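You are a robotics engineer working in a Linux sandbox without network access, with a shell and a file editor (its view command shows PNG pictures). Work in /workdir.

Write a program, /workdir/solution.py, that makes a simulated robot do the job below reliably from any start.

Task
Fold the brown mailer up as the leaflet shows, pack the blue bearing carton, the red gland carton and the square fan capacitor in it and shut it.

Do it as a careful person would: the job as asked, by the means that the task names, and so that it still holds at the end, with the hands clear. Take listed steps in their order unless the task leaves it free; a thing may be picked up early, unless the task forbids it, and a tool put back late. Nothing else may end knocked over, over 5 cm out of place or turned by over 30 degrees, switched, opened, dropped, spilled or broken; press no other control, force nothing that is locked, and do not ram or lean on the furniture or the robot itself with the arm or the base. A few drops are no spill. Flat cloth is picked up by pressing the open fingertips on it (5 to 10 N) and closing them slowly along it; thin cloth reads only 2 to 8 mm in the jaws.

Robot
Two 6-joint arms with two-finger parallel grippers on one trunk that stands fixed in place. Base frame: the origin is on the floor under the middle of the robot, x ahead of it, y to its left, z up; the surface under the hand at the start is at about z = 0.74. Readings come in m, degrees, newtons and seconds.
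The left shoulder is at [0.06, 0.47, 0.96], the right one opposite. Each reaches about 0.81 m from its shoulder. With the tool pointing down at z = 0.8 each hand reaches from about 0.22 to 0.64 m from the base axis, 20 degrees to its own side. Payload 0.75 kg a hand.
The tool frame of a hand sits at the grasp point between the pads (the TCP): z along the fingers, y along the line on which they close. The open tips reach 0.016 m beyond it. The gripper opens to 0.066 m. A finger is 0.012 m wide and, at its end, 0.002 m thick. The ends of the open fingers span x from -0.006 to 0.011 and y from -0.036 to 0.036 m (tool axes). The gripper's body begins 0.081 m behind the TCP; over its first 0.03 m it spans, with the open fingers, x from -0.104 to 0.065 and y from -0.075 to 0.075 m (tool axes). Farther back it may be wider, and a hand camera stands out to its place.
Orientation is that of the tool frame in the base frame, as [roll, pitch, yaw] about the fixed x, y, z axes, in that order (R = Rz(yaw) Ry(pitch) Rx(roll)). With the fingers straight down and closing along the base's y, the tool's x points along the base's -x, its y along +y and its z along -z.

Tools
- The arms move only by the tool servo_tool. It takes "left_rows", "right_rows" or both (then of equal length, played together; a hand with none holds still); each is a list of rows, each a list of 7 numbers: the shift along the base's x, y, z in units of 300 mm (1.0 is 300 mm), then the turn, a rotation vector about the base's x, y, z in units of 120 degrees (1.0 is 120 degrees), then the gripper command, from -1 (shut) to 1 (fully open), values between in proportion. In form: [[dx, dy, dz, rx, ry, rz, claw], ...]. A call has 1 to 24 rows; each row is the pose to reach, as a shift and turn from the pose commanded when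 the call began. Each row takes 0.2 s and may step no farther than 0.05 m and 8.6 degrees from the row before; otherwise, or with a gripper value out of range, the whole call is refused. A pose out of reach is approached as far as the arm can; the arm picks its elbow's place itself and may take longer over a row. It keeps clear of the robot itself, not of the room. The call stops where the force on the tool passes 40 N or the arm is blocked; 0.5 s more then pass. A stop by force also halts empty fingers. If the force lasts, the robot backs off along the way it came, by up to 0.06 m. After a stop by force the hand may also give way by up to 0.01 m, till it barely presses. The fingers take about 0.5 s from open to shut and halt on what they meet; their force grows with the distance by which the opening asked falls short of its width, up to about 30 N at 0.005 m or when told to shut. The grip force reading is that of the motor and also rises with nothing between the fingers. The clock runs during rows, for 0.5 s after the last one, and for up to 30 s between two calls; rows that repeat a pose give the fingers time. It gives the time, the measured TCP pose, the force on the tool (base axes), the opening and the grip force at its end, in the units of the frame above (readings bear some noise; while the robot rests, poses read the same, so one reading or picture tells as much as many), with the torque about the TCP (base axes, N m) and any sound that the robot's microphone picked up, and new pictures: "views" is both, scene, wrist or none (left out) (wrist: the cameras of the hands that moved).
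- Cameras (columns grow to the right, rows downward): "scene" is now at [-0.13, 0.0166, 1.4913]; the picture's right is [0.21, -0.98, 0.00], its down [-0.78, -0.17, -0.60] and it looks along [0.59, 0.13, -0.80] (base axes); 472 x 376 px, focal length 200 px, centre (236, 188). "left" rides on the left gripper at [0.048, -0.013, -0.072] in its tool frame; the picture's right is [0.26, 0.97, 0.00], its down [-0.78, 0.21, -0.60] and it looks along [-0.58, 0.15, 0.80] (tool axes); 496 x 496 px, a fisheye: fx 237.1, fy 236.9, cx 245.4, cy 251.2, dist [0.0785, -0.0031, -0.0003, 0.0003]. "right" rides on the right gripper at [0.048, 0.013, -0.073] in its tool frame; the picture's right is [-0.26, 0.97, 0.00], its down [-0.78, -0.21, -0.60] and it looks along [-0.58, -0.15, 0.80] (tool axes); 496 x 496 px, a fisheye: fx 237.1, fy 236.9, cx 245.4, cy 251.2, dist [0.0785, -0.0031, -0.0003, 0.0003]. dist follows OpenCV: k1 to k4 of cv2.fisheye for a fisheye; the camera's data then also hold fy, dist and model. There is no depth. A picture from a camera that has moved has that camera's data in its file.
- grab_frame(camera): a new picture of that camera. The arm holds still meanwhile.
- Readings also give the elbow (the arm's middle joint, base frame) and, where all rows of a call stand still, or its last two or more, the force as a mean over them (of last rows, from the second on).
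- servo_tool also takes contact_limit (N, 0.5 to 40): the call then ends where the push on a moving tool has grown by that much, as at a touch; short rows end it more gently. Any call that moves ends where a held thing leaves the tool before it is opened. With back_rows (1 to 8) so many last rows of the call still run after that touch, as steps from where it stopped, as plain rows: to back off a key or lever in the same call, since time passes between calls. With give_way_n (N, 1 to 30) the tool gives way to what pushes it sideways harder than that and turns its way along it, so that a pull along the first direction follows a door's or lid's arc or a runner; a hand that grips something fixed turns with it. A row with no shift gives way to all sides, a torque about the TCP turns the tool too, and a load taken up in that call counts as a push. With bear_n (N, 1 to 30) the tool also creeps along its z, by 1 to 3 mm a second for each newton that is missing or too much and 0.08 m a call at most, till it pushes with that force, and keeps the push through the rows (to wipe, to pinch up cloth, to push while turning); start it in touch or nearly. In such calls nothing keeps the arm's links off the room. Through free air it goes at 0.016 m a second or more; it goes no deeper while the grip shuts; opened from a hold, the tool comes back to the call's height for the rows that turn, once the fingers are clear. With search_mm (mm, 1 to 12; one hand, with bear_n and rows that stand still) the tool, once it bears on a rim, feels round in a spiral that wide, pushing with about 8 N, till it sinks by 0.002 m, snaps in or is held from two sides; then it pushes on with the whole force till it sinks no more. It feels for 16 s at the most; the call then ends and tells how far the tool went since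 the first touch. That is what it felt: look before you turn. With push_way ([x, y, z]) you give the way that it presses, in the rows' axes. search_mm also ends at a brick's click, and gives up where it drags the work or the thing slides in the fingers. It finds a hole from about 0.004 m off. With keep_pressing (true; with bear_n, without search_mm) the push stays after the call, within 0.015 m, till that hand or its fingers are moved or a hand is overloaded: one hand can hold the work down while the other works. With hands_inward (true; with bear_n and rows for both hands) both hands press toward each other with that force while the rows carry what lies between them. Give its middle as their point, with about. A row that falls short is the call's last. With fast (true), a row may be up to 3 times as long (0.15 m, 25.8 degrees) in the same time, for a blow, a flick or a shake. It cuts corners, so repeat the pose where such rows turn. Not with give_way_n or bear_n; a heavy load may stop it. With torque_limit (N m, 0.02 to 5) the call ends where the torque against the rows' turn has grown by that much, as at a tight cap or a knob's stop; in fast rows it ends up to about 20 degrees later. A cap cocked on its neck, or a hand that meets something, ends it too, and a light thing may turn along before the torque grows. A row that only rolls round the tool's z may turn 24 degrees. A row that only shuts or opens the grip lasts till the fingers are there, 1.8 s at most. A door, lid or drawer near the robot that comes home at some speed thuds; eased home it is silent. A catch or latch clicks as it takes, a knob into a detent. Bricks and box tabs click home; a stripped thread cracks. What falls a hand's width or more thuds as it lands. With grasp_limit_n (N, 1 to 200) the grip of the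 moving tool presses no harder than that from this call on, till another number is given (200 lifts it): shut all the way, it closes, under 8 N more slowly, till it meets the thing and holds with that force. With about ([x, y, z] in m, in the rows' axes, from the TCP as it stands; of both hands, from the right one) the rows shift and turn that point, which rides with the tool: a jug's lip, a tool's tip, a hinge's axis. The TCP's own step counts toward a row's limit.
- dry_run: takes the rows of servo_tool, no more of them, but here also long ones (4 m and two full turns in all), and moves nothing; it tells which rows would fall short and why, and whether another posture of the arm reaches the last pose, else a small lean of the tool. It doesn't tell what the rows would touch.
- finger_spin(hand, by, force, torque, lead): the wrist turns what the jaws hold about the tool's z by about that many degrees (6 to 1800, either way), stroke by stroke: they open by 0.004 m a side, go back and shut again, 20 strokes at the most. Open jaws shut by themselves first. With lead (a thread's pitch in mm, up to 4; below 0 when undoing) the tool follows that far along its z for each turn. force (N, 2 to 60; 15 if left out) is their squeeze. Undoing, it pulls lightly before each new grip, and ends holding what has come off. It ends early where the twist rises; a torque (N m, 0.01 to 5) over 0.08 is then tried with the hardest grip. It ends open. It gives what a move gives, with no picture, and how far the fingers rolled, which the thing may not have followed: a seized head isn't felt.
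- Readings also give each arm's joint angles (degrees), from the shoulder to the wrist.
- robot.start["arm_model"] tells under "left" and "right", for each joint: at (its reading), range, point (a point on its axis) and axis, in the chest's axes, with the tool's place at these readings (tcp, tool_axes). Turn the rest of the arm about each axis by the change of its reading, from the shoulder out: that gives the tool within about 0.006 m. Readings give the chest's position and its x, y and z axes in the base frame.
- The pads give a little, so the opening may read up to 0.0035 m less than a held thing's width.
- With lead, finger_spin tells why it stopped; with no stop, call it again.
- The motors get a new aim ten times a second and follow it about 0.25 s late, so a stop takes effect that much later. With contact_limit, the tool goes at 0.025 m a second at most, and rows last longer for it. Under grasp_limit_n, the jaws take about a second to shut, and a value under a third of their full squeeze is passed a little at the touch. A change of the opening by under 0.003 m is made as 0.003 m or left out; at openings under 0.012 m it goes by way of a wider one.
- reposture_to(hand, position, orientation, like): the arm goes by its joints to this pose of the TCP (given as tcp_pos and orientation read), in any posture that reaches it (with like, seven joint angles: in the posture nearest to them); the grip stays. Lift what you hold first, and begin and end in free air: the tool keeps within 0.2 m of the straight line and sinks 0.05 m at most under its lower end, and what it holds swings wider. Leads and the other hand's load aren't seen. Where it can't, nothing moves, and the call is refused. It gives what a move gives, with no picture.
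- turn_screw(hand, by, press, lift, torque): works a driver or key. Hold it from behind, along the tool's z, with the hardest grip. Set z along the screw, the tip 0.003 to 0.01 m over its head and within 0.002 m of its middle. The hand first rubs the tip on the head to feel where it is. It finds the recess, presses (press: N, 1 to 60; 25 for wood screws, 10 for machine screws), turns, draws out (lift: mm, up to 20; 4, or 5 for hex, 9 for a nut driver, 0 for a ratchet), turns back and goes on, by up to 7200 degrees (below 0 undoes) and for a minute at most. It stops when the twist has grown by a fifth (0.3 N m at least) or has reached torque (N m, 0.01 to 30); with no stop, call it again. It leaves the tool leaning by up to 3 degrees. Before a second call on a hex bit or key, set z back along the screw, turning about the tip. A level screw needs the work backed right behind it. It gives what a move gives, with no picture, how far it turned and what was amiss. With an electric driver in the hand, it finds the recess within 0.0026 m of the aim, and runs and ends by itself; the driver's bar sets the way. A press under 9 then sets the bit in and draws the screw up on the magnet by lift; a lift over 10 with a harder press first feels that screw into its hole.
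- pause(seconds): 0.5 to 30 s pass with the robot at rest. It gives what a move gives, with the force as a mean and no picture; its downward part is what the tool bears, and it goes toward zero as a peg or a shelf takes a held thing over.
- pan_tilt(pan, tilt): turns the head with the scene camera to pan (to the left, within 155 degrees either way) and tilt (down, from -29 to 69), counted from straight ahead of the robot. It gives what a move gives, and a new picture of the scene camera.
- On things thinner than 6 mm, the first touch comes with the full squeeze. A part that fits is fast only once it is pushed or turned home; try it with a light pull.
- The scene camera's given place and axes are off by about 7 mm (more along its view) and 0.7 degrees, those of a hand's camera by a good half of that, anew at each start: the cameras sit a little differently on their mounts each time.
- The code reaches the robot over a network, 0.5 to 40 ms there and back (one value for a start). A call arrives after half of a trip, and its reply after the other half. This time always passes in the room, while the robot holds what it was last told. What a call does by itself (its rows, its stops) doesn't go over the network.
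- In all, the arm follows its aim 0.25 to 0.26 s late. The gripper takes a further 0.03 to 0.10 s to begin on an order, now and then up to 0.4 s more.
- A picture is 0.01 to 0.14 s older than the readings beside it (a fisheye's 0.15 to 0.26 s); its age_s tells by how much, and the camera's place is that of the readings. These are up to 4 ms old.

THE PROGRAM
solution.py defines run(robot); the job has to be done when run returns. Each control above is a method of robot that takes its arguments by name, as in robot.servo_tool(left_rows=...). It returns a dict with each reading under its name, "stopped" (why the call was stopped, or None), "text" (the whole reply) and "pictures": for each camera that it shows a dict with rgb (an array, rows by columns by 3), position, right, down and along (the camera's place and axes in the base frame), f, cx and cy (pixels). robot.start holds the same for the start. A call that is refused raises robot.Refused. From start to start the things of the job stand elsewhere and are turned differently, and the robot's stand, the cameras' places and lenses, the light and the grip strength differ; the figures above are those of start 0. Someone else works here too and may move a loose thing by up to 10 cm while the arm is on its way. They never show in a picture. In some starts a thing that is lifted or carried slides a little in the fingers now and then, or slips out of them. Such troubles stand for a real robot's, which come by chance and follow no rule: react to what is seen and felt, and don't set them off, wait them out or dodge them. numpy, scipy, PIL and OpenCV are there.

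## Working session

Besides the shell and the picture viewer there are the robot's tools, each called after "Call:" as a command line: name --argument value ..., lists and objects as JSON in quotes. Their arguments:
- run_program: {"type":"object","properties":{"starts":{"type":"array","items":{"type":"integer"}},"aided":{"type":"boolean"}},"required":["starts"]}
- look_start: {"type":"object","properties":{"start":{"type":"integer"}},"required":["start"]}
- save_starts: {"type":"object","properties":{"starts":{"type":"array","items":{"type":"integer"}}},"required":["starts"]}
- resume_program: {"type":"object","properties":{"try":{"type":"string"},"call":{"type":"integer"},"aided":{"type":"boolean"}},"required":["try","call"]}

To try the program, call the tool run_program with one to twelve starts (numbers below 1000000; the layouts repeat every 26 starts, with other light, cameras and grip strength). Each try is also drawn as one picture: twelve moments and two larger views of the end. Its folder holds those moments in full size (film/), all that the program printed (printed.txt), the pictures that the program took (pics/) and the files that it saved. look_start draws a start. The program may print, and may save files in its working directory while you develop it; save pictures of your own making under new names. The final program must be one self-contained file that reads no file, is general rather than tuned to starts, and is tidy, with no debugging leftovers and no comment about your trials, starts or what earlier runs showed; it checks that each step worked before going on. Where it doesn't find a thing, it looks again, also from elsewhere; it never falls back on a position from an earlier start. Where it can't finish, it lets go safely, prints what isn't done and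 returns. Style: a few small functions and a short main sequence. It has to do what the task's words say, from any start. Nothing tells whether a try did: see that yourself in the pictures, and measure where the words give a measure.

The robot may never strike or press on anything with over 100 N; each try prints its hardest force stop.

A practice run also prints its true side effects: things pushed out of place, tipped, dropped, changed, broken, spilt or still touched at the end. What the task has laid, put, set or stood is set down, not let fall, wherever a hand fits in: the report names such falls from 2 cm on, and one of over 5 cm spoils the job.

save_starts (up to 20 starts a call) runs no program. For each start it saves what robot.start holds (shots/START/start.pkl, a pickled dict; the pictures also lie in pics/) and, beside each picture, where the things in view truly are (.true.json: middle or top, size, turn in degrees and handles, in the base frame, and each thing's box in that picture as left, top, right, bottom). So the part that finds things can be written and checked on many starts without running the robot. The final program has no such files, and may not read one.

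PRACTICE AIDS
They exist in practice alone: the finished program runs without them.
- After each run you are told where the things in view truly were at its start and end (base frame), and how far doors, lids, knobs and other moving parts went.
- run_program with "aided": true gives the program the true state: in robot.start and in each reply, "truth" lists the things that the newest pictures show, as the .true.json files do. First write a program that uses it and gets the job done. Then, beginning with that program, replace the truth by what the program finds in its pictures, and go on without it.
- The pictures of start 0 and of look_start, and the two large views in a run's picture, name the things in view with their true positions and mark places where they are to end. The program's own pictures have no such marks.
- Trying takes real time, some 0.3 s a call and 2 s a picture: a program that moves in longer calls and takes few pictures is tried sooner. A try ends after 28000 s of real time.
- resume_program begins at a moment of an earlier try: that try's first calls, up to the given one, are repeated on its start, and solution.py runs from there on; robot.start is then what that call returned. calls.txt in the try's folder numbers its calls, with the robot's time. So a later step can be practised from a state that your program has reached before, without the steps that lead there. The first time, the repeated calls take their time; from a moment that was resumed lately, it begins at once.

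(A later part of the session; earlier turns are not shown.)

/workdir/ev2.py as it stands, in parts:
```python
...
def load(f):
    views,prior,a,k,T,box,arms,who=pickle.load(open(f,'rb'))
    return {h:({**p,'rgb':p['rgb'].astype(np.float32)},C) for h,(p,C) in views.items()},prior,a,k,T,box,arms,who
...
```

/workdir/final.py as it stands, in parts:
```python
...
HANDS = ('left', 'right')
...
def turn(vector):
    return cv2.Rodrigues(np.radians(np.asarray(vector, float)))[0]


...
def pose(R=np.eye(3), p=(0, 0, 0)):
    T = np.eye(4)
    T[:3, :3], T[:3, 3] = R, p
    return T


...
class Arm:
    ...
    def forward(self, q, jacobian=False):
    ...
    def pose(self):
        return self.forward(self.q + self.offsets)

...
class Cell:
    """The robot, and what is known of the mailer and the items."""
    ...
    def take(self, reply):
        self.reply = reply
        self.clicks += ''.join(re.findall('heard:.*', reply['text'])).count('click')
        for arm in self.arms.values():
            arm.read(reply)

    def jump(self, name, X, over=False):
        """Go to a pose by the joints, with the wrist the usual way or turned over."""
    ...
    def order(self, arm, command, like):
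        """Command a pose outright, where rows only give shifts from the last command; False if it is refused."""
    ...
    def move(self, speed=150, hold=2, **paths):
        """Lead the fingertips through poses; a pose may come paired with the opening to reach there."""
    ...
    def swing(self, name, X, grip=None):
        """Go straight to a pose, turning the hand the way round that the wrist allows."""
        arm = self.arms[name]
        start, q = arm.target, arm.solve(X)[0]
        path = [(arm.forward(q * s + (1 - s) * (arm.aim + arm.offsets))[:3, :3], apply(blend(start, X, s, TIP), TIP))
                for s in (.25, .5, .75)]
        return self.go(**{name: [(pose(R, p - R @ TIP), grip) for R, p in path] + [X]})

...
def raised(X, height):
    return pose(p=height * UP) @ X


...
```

Call:
resume_program --try "064_start28" --call 397

```text
start 28: the program ran to its end; ended at 606 s after 12 calls; force stops 0; side effects: none; picture: runs/065_start28/film.png
truly, at the start (base frame, m): brown mailer middle [0.265, 0.025, 0.741], turned -108.0 degrees; blue bearing carton middle [0.446, 0.383, 0.748], turned -71.0 degrees; brown mailer inside top [0.269, 0.024, 0.743], turned -108.0 degrees; red gland carton middle [0.489, 0.257, 0.749], turned -172.0 degrees; square fan capacitor middle [0.387, -0.239, 0.748], turned -104.0 degrees; brown mailer left inner wall middle [0.328, 0.214, 0.741], turned to 0.0 degrees (shut 90.0, open 0.0); brown mailer left wall top middle [0.317, 0.181, 0.741], turned to 0.0 degrees (shut 90.0, open 0.0); brown mailer left back ear middle [0.385, 0.112, 0.741], turned to 0.0 degrees (shut 90.0, open 0.0); brown mailer left outer wall middle [0.306, 0.148, 0.741], turned to -0.0 degrees (shut 90.0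, open 0.0); brown mailer right back ear middle [0.31, -0.116, 0.741], turned to 0.0 degrees (shut 90.0, open 0.0); brown mailer right outer wall middle [0.224, -0.098, 0.741], turned to -0.0 degrees (shut 90.0, open 0.0); brown mailer left lid wing middle [0.466, 0.075, 0.741], turned to 0.0 degrees (shut 90.0, open 0.0); brown mailer back wall middle [0.349, -0.003, 0.741], turned to -0.0 degrees (shut 90.0, open 0.0); brown mailer right wall top middle [0.213, -0.132, 0.741], turned to 0.0 degrees (shut 90.0, open 0.0); brown mailer right inner wall middle [0.203, -0.164, 0.741], turned to 0.0 degrees (shut 90.0, open 0.0); brown mailer right lid wing middle [0.397, -0.135, 0.741], turned to 0.0 degrees (shut 90.0, open 0.0)
truly, at the end (base frame, m): brown mailer middle [0.391, -0.01, 0.742], turned -92.0 degrees; blue bearing carton middle [0.412, 0.435, 0.748], turned -70.0 degrees; brown mailer inside top [0.395, -0.01, 0.743], turned -92.0 degrees; red gland carton middle [0.331, 0.438, 0.749], turned -171.0 degrees; square fan capacitor middle [0.408, -0.447, 0.748], turned -99.0 degrees; brown mailer right inner wall middle [0.385, -0.207, 0.75], turned to 15.7 degrees (shut 90.0, open 0.0); brown mailer right wall top middle [0.386, -0.174, 0.742], turned to 0.2 degrees (shut 90.0, open 0.0); brown mailer right front ear middle [0.3, -0.127, 0.742], turned to -0.0 degrees (shut 90.0, open 0.0); brown mailer right outer wall middle [0.387, -0.139, 0.742], turned to 0.0 degrees (shut 90.0, open 0.0); brown mailer right back ear middle [0.458, -0.131, 0.768], turned to -4.8 degrees (shut 90.0, open 0.0); brown mailer right lid wing middle [0.492, -0.123, 0.85], turned to 0.2 degrees (shut 90.0, open 0.0); brown mailer front wall middle [0.303, -0.007, 0.742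], turned to -0.0 degrees (shut 90.0, open 0.0); brown mailer back wall middle [0.46, -0.012, 0.77], turned to 66.0 degrees (shut 90.0, open 0.0); brown mailer lid middle [0.495, -0.013, 0.849], turned to -0.4 degrees (shut 90.0, open 0.0); brown mailer tuck flap middle [0.529, -0.014, 0.925], turned to -0.0 degrees (shut 90.0, open 0.0); brown mailer left inner wall middle [0.397, 0.189, 0.749], turned to 13.9 degrees (shut 90.0, open 0.0)
truly, parts that move: brown mailer left inner wall turns from 90 (shut) to 0 (open) degrees: 0 at the start, 0 to 39.6 on the way, 13.9 at the end; brown mailer left wall top turns from 90 (shut) to 0 (open) degrees: 0 at the start, 0 to 6.2 on the way, 0.1 at the end; brown mailer left back ear turns from 90 (shut) to 0 (open) degrees: 0 at the start, -33.4 to 44.4 on the way, -6 at the end; brown mailer left outer wall turns from 90 (shut) to 0 (open) degrees: -0 at the start, -0.2 to 2.2 on the way, 0 at the end; brown mailer right back ear turns from 90 (shut) to 0 (open) degrees: 0 at the start, -34.9 to 47.5 on the way, -4.8 at the end; brown mailer right outer wall turns from 90 (shut) to 0 (open) degrees: -0 at the start, -0.4 to 0.2 on the way, 0 at the end; brown mailer left lid wing turns from 90 (shut) to 0 (open) degrees: 0 at the start, 0 to 2.1 on the way, 1.2 at the end; brown mailer back wall turns from 90 (shut) to 0 (open) degrees: -0 at the start, -0.1 to 150.1 on the way, 66 at the end
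553.4 [1.5, -7.5, 0.0, 134.3, 67.8, 26.3, -87.7] [0.4413, 0.3777, 0.9516] [-178.0, 47.9, 147.7] R [31.1, 17.4, 0.0, 129.0, 79.9, 39.3, 61.7]
0 dz 0 ok
557.7 [1.4, -7.5, 0.0, 135.2, -111.7, -25.9, 91.6] [0.4376, 0.3794, 0.9464] [-177.9, 47.3, 148.0] R [31.0, 17.3, 0.0, 129.0, 79.9, 39.3, 61.7]
1 dz 0 ok
561.9 [1.9, -7.5, 0.0, 134.7, 67.6, 26.2, -87.5] [0.4383, 0.376, 0.9491] [-177.8, 47.5, 147.5] R [31.0, 17.3, 0.0, 129.0, 79.9, 39.4, 61.7]
2 dz 0 ok
566.1 [1.8, -6.4, 0.0, 134.4, -112.1, -25.6, 92.3] [0.4418, 0.3779, 0.9437] [-177.6, 46.9, 148.2] R [31.0, 17.2, 0.0, 129.1, 79.9, 39.4, 61.7]
3 dz 0.002 ok
570.4 [1.9, -6.4, 0.0, 134.0, 66.7, 25.8, -86.7] [0.4419, 0.3778, 0.9447] [-177.8, 46.7, 147.8] R [31.0, 17.2, 0.0, 129.1, 79.8, 39.4, 61.7]
4 dz 0.005 ok
574.8 [1.9, -7.5, 0.0, 133.7, -114.3, -26.1, 94.4] [0.4426, 0.3772, 0.9534] [-178.4, 47.5, 147.4] R [31.0, 17.1, 0.0, 129.1, 79.8, 39.4, 61.8]
5 dz -0.005 ok
579.1 [1.8, -5.2, 0.0, 134.9, 69.2, 25.3, -89.4] [0.4399, 0.3779, 0.9343] [-177.2, 46.1, 148.4] R [31.0, 17.1, 0.0, 129.1, 79.8, 39.4, 61.8]
6 dz 0.01 ok
583.5 [1.8, -8.7, 0.0, 133.3, -116.4, -27.0, 97.1] [0.4415, 0.3769, 0.9612] [-178.1, 47.8, 147.6] R [31.0, 17.0, 0.0, 129.1, 79.8, 39.4, 61.8]
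7 dz -0.01 ok
587.9 [1.9, -5.1, 0.0, 135.1, 72.1, 24.9, -92.7] [0.4417, 0.377, 0.935] [-177.9, 47.0, 147.6] R [31.0, 17.0, 0.0, 129.1, 79.8, 39.4, 61.8]
8 dz 0 ok
592.2 [1.6, -7.5, 0.0, 135.2, -112.0, -25.9, 91.9] [0.4371, 0.3787, 0.9461] [-177.8, 47.2, 147.9] R [31.0, 17.0, 0.0, 129.1, 79.8, 39.4, 61.8]
9 dz 0 ok
596.4 [1.8, -7.4, 0.0, 135.1, 67.3, 25.9, -87.0] [0.4369, 0.3776, 0.9456] [-177.5, 46.9, 148.2] R [31.0, 17.0, 0.0, 129.1, 79.8, 39.4, 61.8]
10 dz 0.02 ok
601.2 [1.9, -8.4, 0.0, 132.3, -119.8, -27.6, 100.8] [0.4423, 0.3772, 0.9612] [-177.4, 46.7, 148.2] R [31.0, 16.9, 0.0, 129.1, 79.8, 39.4, 61.8]
11 dz -0.02 ok
605.8 [1.7, -4.6, 0.0, 135.9, 76.9, 24.5, -97.8] [0.4422, 0.3778, 0.932] [-178.4, 47.9, 147.5] R [31.0, 16.9, 0.0, 129.1, 79.8, 39.4, 61.8]
```

```bash
cd /workdir && cat > solution.py <<'E'
import sys; sys.path.insert(0,'/workdir')
import pickle, numpy as np
from final import *
np.set_printoptions(suppress=True,precision=2,linewidth=200)
def run(robot):
    st=pickle.load(open('/workdir/shots/2/start.pkl','rb'))
    class R: start=st
    c=Cell(R); c.robot=robot; c.take(robot.start); rng=np.random.default_rng(0); bad=0
    for k in range(160):
        arm=c.arms['left']
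        arm.offsets=rng.normal(0,1,6)*[.5,.5,.5,2,2,3]; arm.bias=rng.uniform(-3,3,6)*[.3,1,.5,.3,.3,.3]
        X=arm.forward(np.array([0,-8,135,70,28,-90.])); over=arm.q[4]>0; q0=arm.q
        try: c.jump('left',X,over)
        except Stuck:
            bad+=1; print(k,'refused',q0,arm.aim,arm.bias)
            for tag,d in (('same',0),('same',0),('up1',1),('up5',5),('up20',20)):
                try: c.jump('left',raised(X,d),over); print('  ',tag,'ok',arm.q); break
                except Stuck: print('  ',tag,'no')
            if bad>5: break
        if (arm.q[4]<0)!=over or abs(arm.q-arm.aim).max()>12: print(k,'odd',arm.q,arm.aim)
    print(bad,'of',k+1)
E
```

```text
(no output)
```

Call:
resume_program --try "064_start28" --call 397

```text
start 28: the program ran to its end; ended at 1233 s after 160 calls; force stops 0; side effects: none; picture: runs/066_start28/film.png
truly, at the start (base frame, m): brown mailer middle [0.265, 0.025, 0.741], turned -108.0 degrees; blue bearing carton middle [0.446, 0.383, 0.748], turned -71.0 degrees; brown mailer inside top [0.269, 0.024, 0.743], turned -108.0 degrees; red gland carton middle [0.489, 0.257, 0.749], turned -172.0 degrees; square fan capacitor middle [0.387, -0.239, 0.748], turned -104.0 degrees; brown mailer left inner wall middle [0.328, 0.214, 0.741], turned to 0.0 degrees (shut 90.0, open 0.0); brown mailer left wall top middle [0.317, 0.181, 0.741], turned to 0.0 degrees (shut 90.0, open 0.0); brown mailer left back ear middle [0.385, 0.112, 0.741], turned to 0.0 degrees (shut 90.0, open 0.0); brown mailer left outer wall middle [0.306, 0.148, 0.741], turned to -0.0 degrees (shut 90.0, open 0.0); brown mailer right back ear middle [0.31, -0.116, 0.741], turned to 0.0 degrees (shut 90.0, open 0.0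); brown mailer right outer wall middle [0.224, -0.098, 0.741], turned to -0.0 degrees (shut 90.0, open 0.0); brown mailer left lid wing middle [0.466, 0.075, 0.741], turned to 0.0 degrees (shut 90.0, open 0.0); brown mailer back wall middle [0.349, -0.003, 0.741], turned to -0.0 degrees (shut 90.0, open 0.0); brown mailer right wall top middle [0.213, -0.132, 0.741], turned to 0.0 degrees (shut 90.0, open 0.0); brown mailer right inner wall middle [0.203, -0.164, 0.741], turned to 0.0 degrees (shut 90.0, open 0.0); brown mailer right lid wing middle [0.397, -0.135, 0.741], turned to 0.0 degrees (shut 90.0, open 0.0)
truly, at the end (base frame, m): brown mailer middle [0.391, -0.01, 0.742], turned -92.0 degrees; blue bearing carton middle [0.412, 0.435, 0.748], turned -70.0 degrees; brown mailer inside top [0.395, -0.01, 0.743], turned -92.0 degrees; red gland carton middle [0.331, 0.438, 0.749], turned -171.0 degrees; square fan capacitor middle [0.408, -0.447, 0.748], turned -99.0 degrees; brown mailer right inner wall middle [0.385, -0.207, 0.75], turned to 15.7 degrees (shut 90.0, open 0.0); brown mailer right wall top middle [0.386, -0.174, 0.742], turned to 0.2 degrees (shut 90.0, open 0.0); brown mailer right front ear middle [0.3, -0.127, 0.742], turned to -0.0 degrees (shut 90.0, open 0.0); brown mailer right outer wall middle [0.387, -0.139, 0.742], turned to 0.0 degrees (shut 90.0, open 0.0); brown mailer right back ear middle [0.458, -0.131, 0.768], turned to -4.8 degrees (shut 90.0, open 0.0); brown mailer right lid wing middle [0.492, -0.123, 0.85], turned to 0.2 degrees (shut 90.0, open 0.0); brown mailer front wall middle [0.303, -0.007, 0.742], turned to -0.0 degrees (shut 90.0, open 0.0); brown mailer back wall middle [0.46, -0.012, 0.77], turned to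 66.0 degrees (shut 90.0, open 0.0); brown mailer lid middle [0.495, -0.013, 0.849], turned to -0.4 degrees (shut 90.0, open 0.0); brown mailer tuck flap middle [0.529, -0.014, 0.925], turned to -0.0 degrees (shut 90.0, open 0.0); brown mailer left inner wall middle [0.397, 0.189, 0.749], turned to 13.9 degrees (shut 90.0, open 0.0)
truly, parts that move: brown mailer left inner wall turns from 90 (shut) to 0 (open) degrees: 0 at the start, 0 to 13.9 on the way, 13.9 at the end; brown mailer left wall top turns from 90 (shut) to 0 (open) degrees: 0 at the start, 0 to 0 on the way, 0 at the end; brown mailer left back ear turns from 90 (shut) to 0 (open) degrees: 0 at the start, 0 to 0 on the way, 0 at the end; brown mailer left outer wall turns from 90 (shut) to 0 (open) degrees: -0 at the start, -0 to -0 on the way, -0 at the end; brown mailer right back ear turns from 90 (shut) to 0 (open) degrees: 0 at the start, -4.8 to 0 on the way, -4.8 at the end; brown mailer right outer wall turns from 90 (shut) to 0 (open) degrees: -0 at the start, -0 to -0 on the way, 0 at the end; brown mailer left lid wing turns from 90 (shut) to 0 (open) degrees: 0 at the start, 0 to 0 on the way, 0 at the end; brown mailer back wall turns from 90 (shut) to 0 (open) degrees: -0 at the start, -0 to 66 on the way, 66 at the end
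0 of 160
```

```bash
cd /workdir && cat > solution.py <<'E'
import sys; sys.path.insert(0,'/workdir')
import pickle, time, numpy as np
from final import *
np.set_printoptions(suppress=True,precision=1,linewidth=200)
def run(robot):
    st=pickle.load(open('/workdir/shots/2/start.pkl','rb'))
    class R: start=st
    c=Cell(R); c.robot=robot; c.take(robot.start); rng=np.random.default_rng(0); bad=0; ts=[]
    r=c.arms['right']; r.command,r.aim=r.reading,r.q; X0=r.pose; print(X0[:3,3])
    for k in range(90):
        arm=c.arms['left']
        Y=pose(p=rng.uniform(-25,25,3)*[1.5,1,.6])@X0@pose(turn(rng.uniform(-12,12,3)))
        c.move(right=(Y,26))
        X=arm.forward(np.array([0,-8,135,70,28,-90.])); over=arm.q[4]>0; q0=arm.q; t=time.time()
        try: c.jump('left',X,over); ts.append(time.time()-t)
        except Stuck:
            bad+=1; print(k,'refused',time.time()-t,r.q,r.pose[:3,3])
            for tag,d in (('same',0),('up5',5),('up20',20)):
                try: c.jump('left',raised(X,d),over); print('  ',tag,'ok'); break
                except Stuck: print('  ',tag,'no')
            if bad>5: break
    print(bad,'of',k+1,np.percentile(ts,[0,50,90,100]))
E
```

```text
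(no output)
```

Call:
resume_program --try "064_start28" --call 397

```text
start 28: the program ran to its end; ended at 1083 s after 180 calls; force stops 0; side effects: none; picture: runs/067_start28/film.png
truly, at the start (base frame, m): brown mailer middle [0.265, 0.025, 0.741], turned -108.0 degrees; blue bearing carton middle [0.446, 0.383, 0.748], turned -71.0 degrees; brown mailer inside top [0.269, 0.024, 0.743], turned -108.0 degrees; red gland carton middle [0.489, 0.257, 0.749], turned -172.0 degrees; square fan capacitor middle [0.387, -0.239, 0.748], turned -104.0 degrees; brown mailer left inner wall middle [0.328, 0.214, 0.741], turned to 0.0 degrees (shut 90.0, open 0.0); brown mailer left wall top middle [0.317, 0.181, 0.741], turned to 0.0 degrees (shut 90.0, open 0.0); brown mailer left back ear middle [0.385, 0.112, 0.741], turned to 0.0 degrees (shut 90.0, open 0.0); brown mailer left outer wall middle [0.306, 0.148, 0.741], turned to -0.0 degrees (shut 90.0, open 0.0); brown mailer right back ear middle [0.31, -0.116, 0.741], turned to 0.0 degrees (shut 90.0, open 0.0); brown mailer right outer wall middle [0.224, -0.098, 0.741], turned to -0.0 degrees (shut 90.0, open 0.0); brown mailer left lid wing middle [0.466, 0.075, 0.741], turned to 0.0 degrees (shut 90.0, open 0.0); brown mailer back wall middle [0.349, -0.003, 0.741], turned to -0.0 degrees (shut 90.0, open 0.0); brown mailer right wall top middle [0.213, -0.132, 0.741], turned to 0.0 degrees (shut 90.0, open 0.0); brown mailer right inner wall middle [0.203, -0.164, 0.741], turned to 0.0 degrees (shut 90.0, open 0.0); brown mailer right lid wing middle [0.397, -0.135, 0.741], turned to 0.0 degrees (shut 90.0, open 0.0)
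truly, at the end (base frame, m): brown mailer middle [0.391, -0.01, 0.742], turned -92.0 degrees; blue bearing carton middle [0.412, 0.435, 0.748], turned -70.0 degrees; brown mailer inside top [0.395, -0.01, 0.743], turned -92.0 degrees; red gland carton middle [0.331, 0.438, 0.749], turned -171.0 degrees; square fan capacitor middle [0.408, -0.447, 0.748], turned -99.0 degrees; brown mailer right front ear middle [0.3, -0.127, 0.742], turned to -0.0 degrees (shut 90.0, open 0.0); brown mailer right inner wall middle [0.385, -0.207, 0.75], turned to 15.7 degrees (shut 90.0, open 0.0); brown mailer right wall top middle [0.386, -0.174, 0.742], turned to 0.2 degrees (shut 90.0, open 0.0); brown mailer right outer wall middle [0.387, -0.139, 0.742], turned to 0.0 degrees (shut 90.0, open 0.0); brown mailer right back ear middle [0.458, -0.131, 0.768], turned to -4.8 degrees (shut 90.0, open 0.0); brown mailer right lid wing middle [0.492, -0.123, 0.85], turned to 0.2 degrees (shut 90.0, open 0.0); brown mailer front wall middle [0.303, -0.007, 0.742], turned to -0.0 degrees (shut 90.0, open 0.0); brown mailer back wall middle [0.46, -0.012, 0.77], turned to 66.0 degrees (shut 90.0, open 0.0); brown mailer lid middle [0.495, -0.013, 0.849], turned to -0.4 degrees (shut 90.0, open 0.0); brown mailer left inner wall middle [0.397, 0.189, 0.749], turned to 13.9 degrees (shut 90.0, open 0.0); brown mailer tuck flap middle [0.529, -0.014, 0.925], turned to -0.0 degrees (shut 90.0, open 0.0)
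truly, parts that move: brown mailer left inner wall turns from 90 (shut) to 0 (open) degrees: 0 at the start, 0 to 13.9 on the way, 13.9 at the end; brown mailer left wall top turns from 90 (shut) to 0 (open) degrees: 0 at the start, 0 to 0 on the way, 0 at the end; brown mailer left back ear turns from 90 (shut) to 0 (open) degrees: 0 at the start, 0 to 0 on the way, 0 at the end; brown mailer left outer wall turns from 90 (shut) to 0 (open) degrees: -0 at the start, -0 to -0 on the way, -0 at the end; brown mailer right back ear turns from 90 (shut) to 0 (open) degrees: 0 at the start, -4.8 to 0 on the way, -4.8 at the end; brown mailer right outer wall turns from 90 (shut) to 0 (open) degrees: -0 at the start, -0 to -0 on the way, 0 at the end; brown mailer left lid wing turns from 90 (shut) to 0 (open) degrees: 0 at the start, 0 to 1.2 on the way, 1.2 at the end; brown mailer back wall turns from 90 (shut) to 0 (open) degrees: -0 at the start, -0 to 66 on the way, 66 at the end
[ 320.7 -167.7  837.6]
0 of 90 [3.1 4.3 5.3 6.3]
```

```bash
cd /workdir; cat > solution.py <<'E'
import sys; sys.path.insert(0,'/workdir')
import pickle, time, numpy as np
from final import *
np.set_printoptions(suppress=True,precision=1,linewidth=200)
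WAY=np.array([[0,-8,135,*w] for w in ((70,28,-90),(-20,28,0),(-20,-28,0),(-110,-28,90))],float)
def flip(c,name,over,trace=False):
    arm=c.arms[name]; way=WAY if over else WAY[::-1]
    c.swing(name,arm.forward(way[0]))
    for a,b in zip(way,way[1:]):
        ok=c.move(**{name:[arm.forward(q) for q in np.linspace(a,b,12)[1:]]})
        if trace: print('   ',ok,c.reply['t'],arm.q,arm.aim,arm.pose[:3,3],c.reply['text'][:60].replace('\n','|') if not ok else '')
    return abs(arm.q-arm.aim).max()
def run(robot):
    st=pickle.load(open('/workdir/shots/2/start.pkl','rb'))
    class R: start=st
    c=Cell(R); c.robot=robot; c.take(robot.start); rng=np.random.default_rng(0); out=[]
    for a in c.arms.values(): a.aim=a.q; c.order(a,a.reading,a.q)
    c.move(right=raised(c.arms['right'].target,60))
    for k in range(28):
        name=HANDS[k//2%2]; arm=c.arms[name]
        arm.offsets=rng.normal(0,1,6)*[.5,.5,.5,2,2,3]; arm.bias=rng.uniform(-3,3,6)*[.3,1,.5,.3,.3,.3]
        over=arm.q[4]>0
        e=flip(c,name,over,k<2); out.append(e)
        if (arm.q[4]<0)!=over or e>12:
            print(k,'odd',arm.q,arm.aim); arm.aim=arm.q; c.order(arm,arm.reading,arm.q)
    print(np.array(out))
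E
```

```text
(no output)
```

Call:
resume_program --try "064_start28" --call 397

```text
start 28: the program ran to its end; ended at 963 s after 192 calls; force stops 0; side effects: none; picture: runs/068_start28/film.png
truly, at the start (base frame, m): brown mailer middle [0.265, 0.025, 0.741], turned -108.0 degrees; blue bearing carton middle [0.446, 0.383, 0.748], turned -71.0 degrees; brown mailer inside top [0.269, 0.024, 0.743], turned -108.0 degrees; red gland carton middle [0.489, 0.257, 0.749], turned -172.0 degrees; square fan capacitor middle [0.387, -0.239, 0.748], turned -104.0 degrees; brown mailer left inner wall middle [0.328, 0.214, 0.741], turned to 0.0 degrees (shut 90.0, open 0.0); brown mailer left wall top middle [0.317, 0.181, 0.741], turned to 0.0 degrees (shut 90.0, open 0.0); brown mailer left back ear middle [0.385, 0.112, 0.741], turned to 0.0 degrees (shut 90.0, open 0.0); brown mailer left outer wall middle [0.306, 0.148, 0.741], turned to -0.0 degrees (shut 90.0, open 0.0); brown mailer right back ear middle [0.31, -0.116, 0.741], turned to 0.0 degrees (shut 90.0, open 0.0); brown mailer right outer wall middle [0.224, -0.098, 0.741], turned to -0.0 degrees (shut 90.0, open 0.0); brown mailer left lid wing middle [0.466, 0.075, 0.741], turned to 0.0 degrees (shut 90.0, open 0.0); brown mailer back wall middle [0.349, -0.003, 0.741], turned to -0.0 degrees (shut 90.0, open 0.0); brown mailer right wall top middle [0.213, -0.132, 0.741], turned to 0.0 degrees (shut 90.0, open 0.0); brown mailer right inner wall middle [0.203, -0.164, 0.741], turned to 0.0 degrees (shut 90.0, open 0.0); brown mailer right lid wing middle [0.397, -0.135, 0.741], turned to 0.0 degrees (shut 90.0, open 0.0)
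truly, at the end (base frame, m): brown mailer middle [0.391, -0.01, 0.742], turned -92.0 degrees; blue bearing carton middle [0.412, 0.435, 0.748], turned -70.0 degrees; brown mailer inside top [0.395, -0.01, 0.743], turned -92.0 degrees; red gland carton middle [0.331, 0.438, 0.749], turned -171.0 degrees; square fan capacitor middle [0.408, -0.447, 0.748], turned -99.0 degrees; brown mailer left inner wall middle [0.397, 0.189, 0.749], turned to 13.9 degrees (shut 90.0, open 0.0); brown mailer right inner wall middle [0.385, -0.207, 0.75], turned to 15.7 degrees (shut 90.0, open 0.0); brown mailer right lid wing middle [0.492, -0.123, 0.85], turned to 0.2 degrees (shut 90.0, open 0.0); brown mailer left lid wing middle [0.498, 0.097, 0.85], turned to 1.2 degrees (shut 90.0, open 0.0); brown mailer left wall top middle [0.396, 0.155, 0.742], turned to 0.1 degrees (shut 90.0, open 0.0); brown mailer right wall top middle [0.386, -0.174, 0.742], turned to 0.2 degrees (shut 90.0, open 0.0); brown mailer left back ear middle [0.465, 0.108, 0.768], turned to -6.0 degrees (shut 90.0, open 0.0); brown mailer right back ear middle [0.458, -0.131, 0.768], turned to -4.8 degrees (shut 90.0, open 0.0); brown mailer left outer wall middle [0.394, 0.12, 0.742], turned to 0.0 degrees (shut 90.0, open 0.0); brown mailer right outer wall middle [0.387, -0.139, 0.742], turned to 0.0 degrees (shut 90.0, open 0.0); brown mailer left front ear middle [0.308, 0.113, 0.742], turned to 0.1 degrees (shut 90.0, open 0.0)
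truly, parts that move: brown mailer left inner wall turns from 90 (shut) to 0 (open) degrees: 0 at the start, 0 to 13.9 on the way, 13.9 at the end; brown mailer left wall top turns from 90 (shut) to 0 (open) degrees: 0 at the start, 0 to 0.1 on the way, 0.1 at the end; brown mailer left back ear turns from 90 (shut) to 0 (open) degrees: 0 at the start, -6 to 0 on the way, -6 at the end; brown mailer left outer wall turns from 90 (shut) to 0 (open) degrees: -0 at the start, -0 to -0 on the way, 0 at the end; brown mailer right back ear turns from 90 (shut) to 0 (open) degrees: 0 at the start, -4.8 to 0 on the way, -4.8 at the end; brown mailer right outer wall turns from 90 (shut) to 0 (open) degrees: -0 at the start, -0 to -0 on the way, 0 at the end; brown mailer left lid wing turns from 90 (shut) to 0 (open) degrees: 0 at the start, 0 to 1.2 on the way, 1.2 at the end; brown mailer back wall turns from 90 (shut) to 0 (open) degrees: -0 at the start, -0 to 66 on the way, 66 at the end
    True 564.7 [ -0.1  -7.5 134.9 -19.6  29.4  -1.8] [ -0.1  -7.9 134.7 -20.2  29.1  -1.1] [401.9 501.8 904.2] 
    True 567.9 [ -0.4  -7.9 134.9 -21.1 -26.2  -0.1] [ -0.1  -7.9 134.7 -20.2 -26.9  -1.1] [ 509.6  440.2 1044.2] 
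    True 571.1 [  -0.1   -7.9  135.  -110.6  -26.9   89.1] [  -0.1   -7.9  134.7 -110.2  -26.9   88.9] [436.7 382.5 950.6] 
    True 578.2 [  0.9  -7.8 135.8 -19.  -26.9   1.5] [  1.2  -7.9 135.6 -18.5 -26.9   1. ] [ 510.   439.  1046.5] 
    True 581.4 [  1.4  -7.7 135.8 -18.2  29.3   1.2] [  1.2  -7.9 135.6 -18.5  29.1   0.9] [402.9 500.4 905.9] 
    True 584.6 [  1.2  -7.8 136.   70.7  29.6 -88.3] [  1.2  -7.9 135.6  71.5  29.1 -89. ] [435.  380.9 949.5] 
[0.4 0.8 1.  1.  0.5 0.5 0.9 0.5 1.3 0.5 0.9 0.4 0.5 0.8 0.8 0.5 0.6 1.  1.  1.1 0.9 0.6 0.6 0.6 0.9 0.7 1.1 0.9]
```

```bash
cd /workdir && ls && grep -n "def set_wrist" -A45 job.py && grep -n "def jump" -A40 lib.py && cat solution.py | head -80
```

```text
__pycache__
build.py
c1.npy
c1.pkl
cal1.py
carve.py
clr.py
dev.py
err1.py
err2.py
err3.py
err4.py
err5.py
ev1.py
ev2.py
explore.py
fake.py
final.py
fing.py
job.py
job_045.py
job_046.py
job_051.py
job_054.py
job_058.py
job_061.py
job_063.py
job_old.py
job_old2.py
kin.py
lay.py
lg
lib.py
lib_063.py
log.pkl
model.py
mont.py
mv.py
ov.py
pics
rect.py
runs
shots
show.py
sol_main.py
solution.py
start0
t1.py
t10.py
t11.py
t12.py
t13.py
t14.py
t15.py
t16.py
t17.py
t18.py
t19.py
t2.py
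t3.py
t4.py
t5.py
t6.py
t7.py
t8.py
t9.py
tidy1.py
tidy2.py
tidy3.py
tmpl.py
v
50:def set_wrist(c, hand, X, over):
51-    """Go to a pose with the wrist the usual way or turned over; it is turned high up, where it is nearly straight."""
52-    straight = c.arms[hand].forward(np.array([0, -8, 135, 70, 28, -90.]))
53-    c.swing(hand, X)
54-    c.swing(hand, straight)
55-    c.jump(hand, straight, over)
56-    c.swing(hand, X)
57-
58-def withdraw(c, variant=0):
59-    c.move(250, **each(lambda hand: (lookout(hand, variant), OPEN)))
60-    for hand in HANDS:
61-        if c.arms[hand].q[4] < 0:
62-            set_wrist(c, hand, lookout(hand, variant), False)
63-
64-def holds_card(c, *hands):
65-    say('pinch', *[c.arms[hand].width for hand in hands])
66-    return all(.8 < c.arms[hand].width < 22 for hand in hands)
67-
68-def pinch(c, *hands):
69-    """Shut the fingers; tells whether each hand has card between them."""
70-    c.move(hold=4, **{hand: (None, 0) for hand in hands})
71-    return holds_card(c, *hands)
72-
73-def let_go(c, *hands, width=26):
74-    for hand in hands:
75-        c.arms[hand].load = np.zeros(3)
76-    c.move(hold=3, **{hand: (None, width) for hand in hands})
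77-    c.move(**{hand: backed(c.arms[hand].target, 70) for hand in hands})
78-
79-def press(c, force, *hands):
80-    """Bear down with about this force from now on."""
81-    for hand in hands:
82-        c.arms[hand].load = -force * UP
83-    c.move(hold=4, **{hand: (None, None) for hand in hands})
84-
85-# ---------------------------------------------------------------- finding the blank and making room
86-
87-def find_blank(c):
88-    """Find the flat blank and calibrate both arms and the scene camera on it."""
89-    for hand in HANDS:
90-        c.jump(hand, lookout(hand))
91-    for pan in (0, 0, 20, -20):
92-        c.take(c.robot.pan_tilt(pan=pan, tilt=54))
93-        scene = c.view('scene')
94-        c.box, score = search_mailer(scene, {}, np.array([380, 0]), 280, np.arange(-60, 61, 3))
95-        say('blank', score, c.box[:2, 3], yaw_of(c.box))
--
366:def set_wrists(c, over, wall):
367-    roll = -90 if wall == 'back' else -175
368-    for hand in HANDS:
369-        set_wrist(c, hand, place(c, hand, [60 * WALLS[wall], 230, 130], 50, roll=roll), over)
370-
371-def wall_grip(c, hand, angle):
372-    """The pose that holds the back wall by its end, under the lid's wing."""
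373-    s, lean = SIDE[hand], np.radians(65)
374-    grip = tool([102, s * 85, CARD / 2], [-np.cos(lean), -s * np.sin(lean), 0], [0, 0, -s])
375-    return c.box @ panel_frames({'back': angle})['back'] @ grip
376-
377-def hold_back_wall(c, hand, angle=86):
378-    for _ in range(3):
379-        c.swing(hand, raised(backed(wall_grip(c, hand, c.angles['back']), 85), 10), 32)
380-        c.go(80, **{hand: [backed(wall_grip(c, hand, c.angles['back']), length) for length in (50, 0)]})
381-        if pinch(c, hand):
382-            c.arms[hand].load, c.angles['back'] = -7 * UP, angle
383-            return c.move(**{hand: wall_grip(c, hand, angle)})
384-        let_go(c, hand)
385-        c.swing(hand, place(c, hand, [-60, 200, 130], 35))
386-        c.look(HANDS, ['back'])
387-    raise Stuck('the back wall could not be held')
388-
389-def sweep_back_ear(c, hand, most=165):
390-    """Push the ear round with the shut fingers, nearly flat to the back wall."""
391-    def poke(bend, out=40, up=0):
392-        lean, tilt = np.interp(bend, [30, 70], [57, 53]), np.interp(bend, [-28, 0, 40, 100, 160], [2, 5, 15, 18, 20])
393-        return place(c, hand, on_panel(c, hand, 'back ear', 98, 95 + out, 4, back_ear=bend) + up * UP, lean, tilt=tilt)
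394-    c.move(**{hand: (poke(-25, 75, 15), 0)})
395-    c.go(**{hand: poke(-28)})
396-    c.move(100, **{hand: [poke(bend) for bend in np.linspace(-10, most, 12)]})
397-    snap(c, 'swept', ('scene',))
398-    c.move(**{hand: [poke(bend) for bend in (135, 110, 85, 60, 45)] + [poke(30, 70, 50)]})
399-    c.angles[hand + ' back ear'] = 86
400-
401-def pinch_front_ear(c, hand):
402-    """Sweep the ear round with one finger and pinch it to the front wall with the other."""
403-    at = lambda u, width, w, z=28: (place(c, hand, [u, w, z], 35, roll=180, point=finger(width)), width)
404-    arm = c.arms[hand]
405-    c.swing(hand, *at(-104, 0, 146, 90))
406-    c.go(**{hand: at(-104, 0, 132)})
407-    c.move(80, **{hand: [at(-76, 0, 139), at(-76, 32, 137), at(-76, 52, 125), at(-76, 58, 103)]})
408-    c.move(80, **{hand: [at(-76, 52, 78), at(-72, 32, 62)]})
409-    c.squeeze = 12
410-    c.move(hold=4, **{hand: (at(-56, 6, 60)[0], 0)})
411-    snap(c, 'pinch', ('scene',))
463:    def jump(self, name, X, over=False):
464-        """Go to a pose by the joints, with the wrist the usual way or turned over."""
465-        arm = self.arms[name]
466-        q = arm.inverse(X, arm.q + arm.offsets)
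467-        if (q[4] < 0) != over:
468-            q = np.r_[q[:3], q[3] % 360 - 180, -q[4], q[5] % 360 - 180]
469-        arm.aim = arm.inverse(X, q) - arm.offsets
470-        if not self.order(arm, arm.forward(arm.aim + arm.bias), arm.aim):
471-            raise Stuck(f'the {name} arm found no way to its next pose')
472-
473-    def order(self, arm, command, like):
474-        """Command a pose outright, where rows only give shifts from the last command; False if it is refused."""
475-        arm.command, angles = command, Rotation.from_matrix(command[:3, :3]).as_euler('xyz', degrees=True)
476-        try:
477-            self.take(self.robot.reposture_to(hand=arm.name, position=list(command[:3, 3] / 1000),
478-                                              orientation=list(angles), like=list(np.insert(like, 2, 0))))
479-        except self.robot.Refused:
480-            arm.command = arm.reading
481-            return False
482-        return True
483-
484-    def move(self, speed=150, hold=2, **paths):
485-        """Lead the fingertips through poses; a pose may come paired with the opening to reach there."""
486-        paths = {name: path if isinstance(path, list) else [path] for name, path in paths.items()}
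487-        paths = {name: [p if isinstance(p, tuple) else (p, None) for p in path] for name, path in paths.items()}
488-        last = {name: (self.arms[name].target, self.arms[name].grip) for name in paths}
489-        steps = {name: [] for name in paths}
490-        for k in range(max(map(len, paths.values()))):
491-            legs = {}
492-            for name, path in paths.items():
493-                X, grip = path[min(k, len(path) - 1)]
494-                legs[name] = last[name], (last[name][0] if X is None else X, last[name][1] if grip is None else grip)
495-                last[name] = legs[name][1]
496-            count = int(max(max(norm(apply(A, TIP) - apply(B, TIP)) / speed / .2, norm(turn_of(B @ inv(A))) / 5.5,
497-                                abs(g - h) / 25) for (A, g), (B, h) in legs.values()) + .999) or 1
498-            for name, ((A, g), (B, h)) in legs.items():
499-                steps[name] += [(blend(A, B, s, TIP), g + s * (h - g)) for s in np.arange(1, count + 1) / count]
500-        return self.play({name: self.commands(self.arms[name], s, hold) for name, s in steps.items()})
501-
502-    def commands(self, arm, steps, hold):
503-        """Poses to command so that the joints, which trail by their friction, pass through the steps."""
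import sys; sys.path.insert(0,'/workdir')
import pickle, time, numpy as np
from final import *
np.set_printoptions(suppress=True,precision=1,linewidth=200)
WAY=np.array([[0,-8,135,*w] for w in ((70,28,-90),(-20,28,0),(-20,-28,0),(-110,-28,90))],float)
def flip(c,name,over,trace=False):
    arm=c.arms[name]; way=WAY if over else WAY[::-1]
    c.swing(name,arm.forward(way[0]))
    for a,b in zip(way,way[1:]):
        ok=c.move(**{name:[arm.forward(q) for q in np.linspace(a,b,12)[1:]]})
        if trace: print('   ',ok,c.reply['t'],arm.q,arm.aim,arm.pose[:3,3],c.reply['text'][:60].replace('\n','|') if not ok else '')
    return abs(arm.q-arm.aim).max()
def run(robot):
    st=pickle.load(open('/workdir/shots/2/start.pkl','rb'))
    class R: start=st
    c=Cell(R); c.robot=robot; c.take(robot.start); rng=np.random.default_rng(0); out=[]
    for a in c.arms.values(): a.aim=a.q; c.order(a,a.reading,a.q)
    c.move(right=raised(c.arms['right'].target,60))
    for k in range(28):
        name=HANDS[k//2%2]; arm=c.arms[name]
        arm.offsets=rng.normal(0,1,6)*[.5,.5,.5,2,2,3]; arm.bias=rng.uniform(-3,3,6)*[.3,1,.5,.3,.3,.3]
        over=arm.q[4]>0
        e=flip(c,name,over,k<2); out.append(e)
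        if (arm.q[4]<0)!=over or e>12:
            print(k,'odd',arm.q,arm.aim); arm.aim=arm.q; c.order(arm,arm.reading,arm.q)
    print(np.array(out))
```

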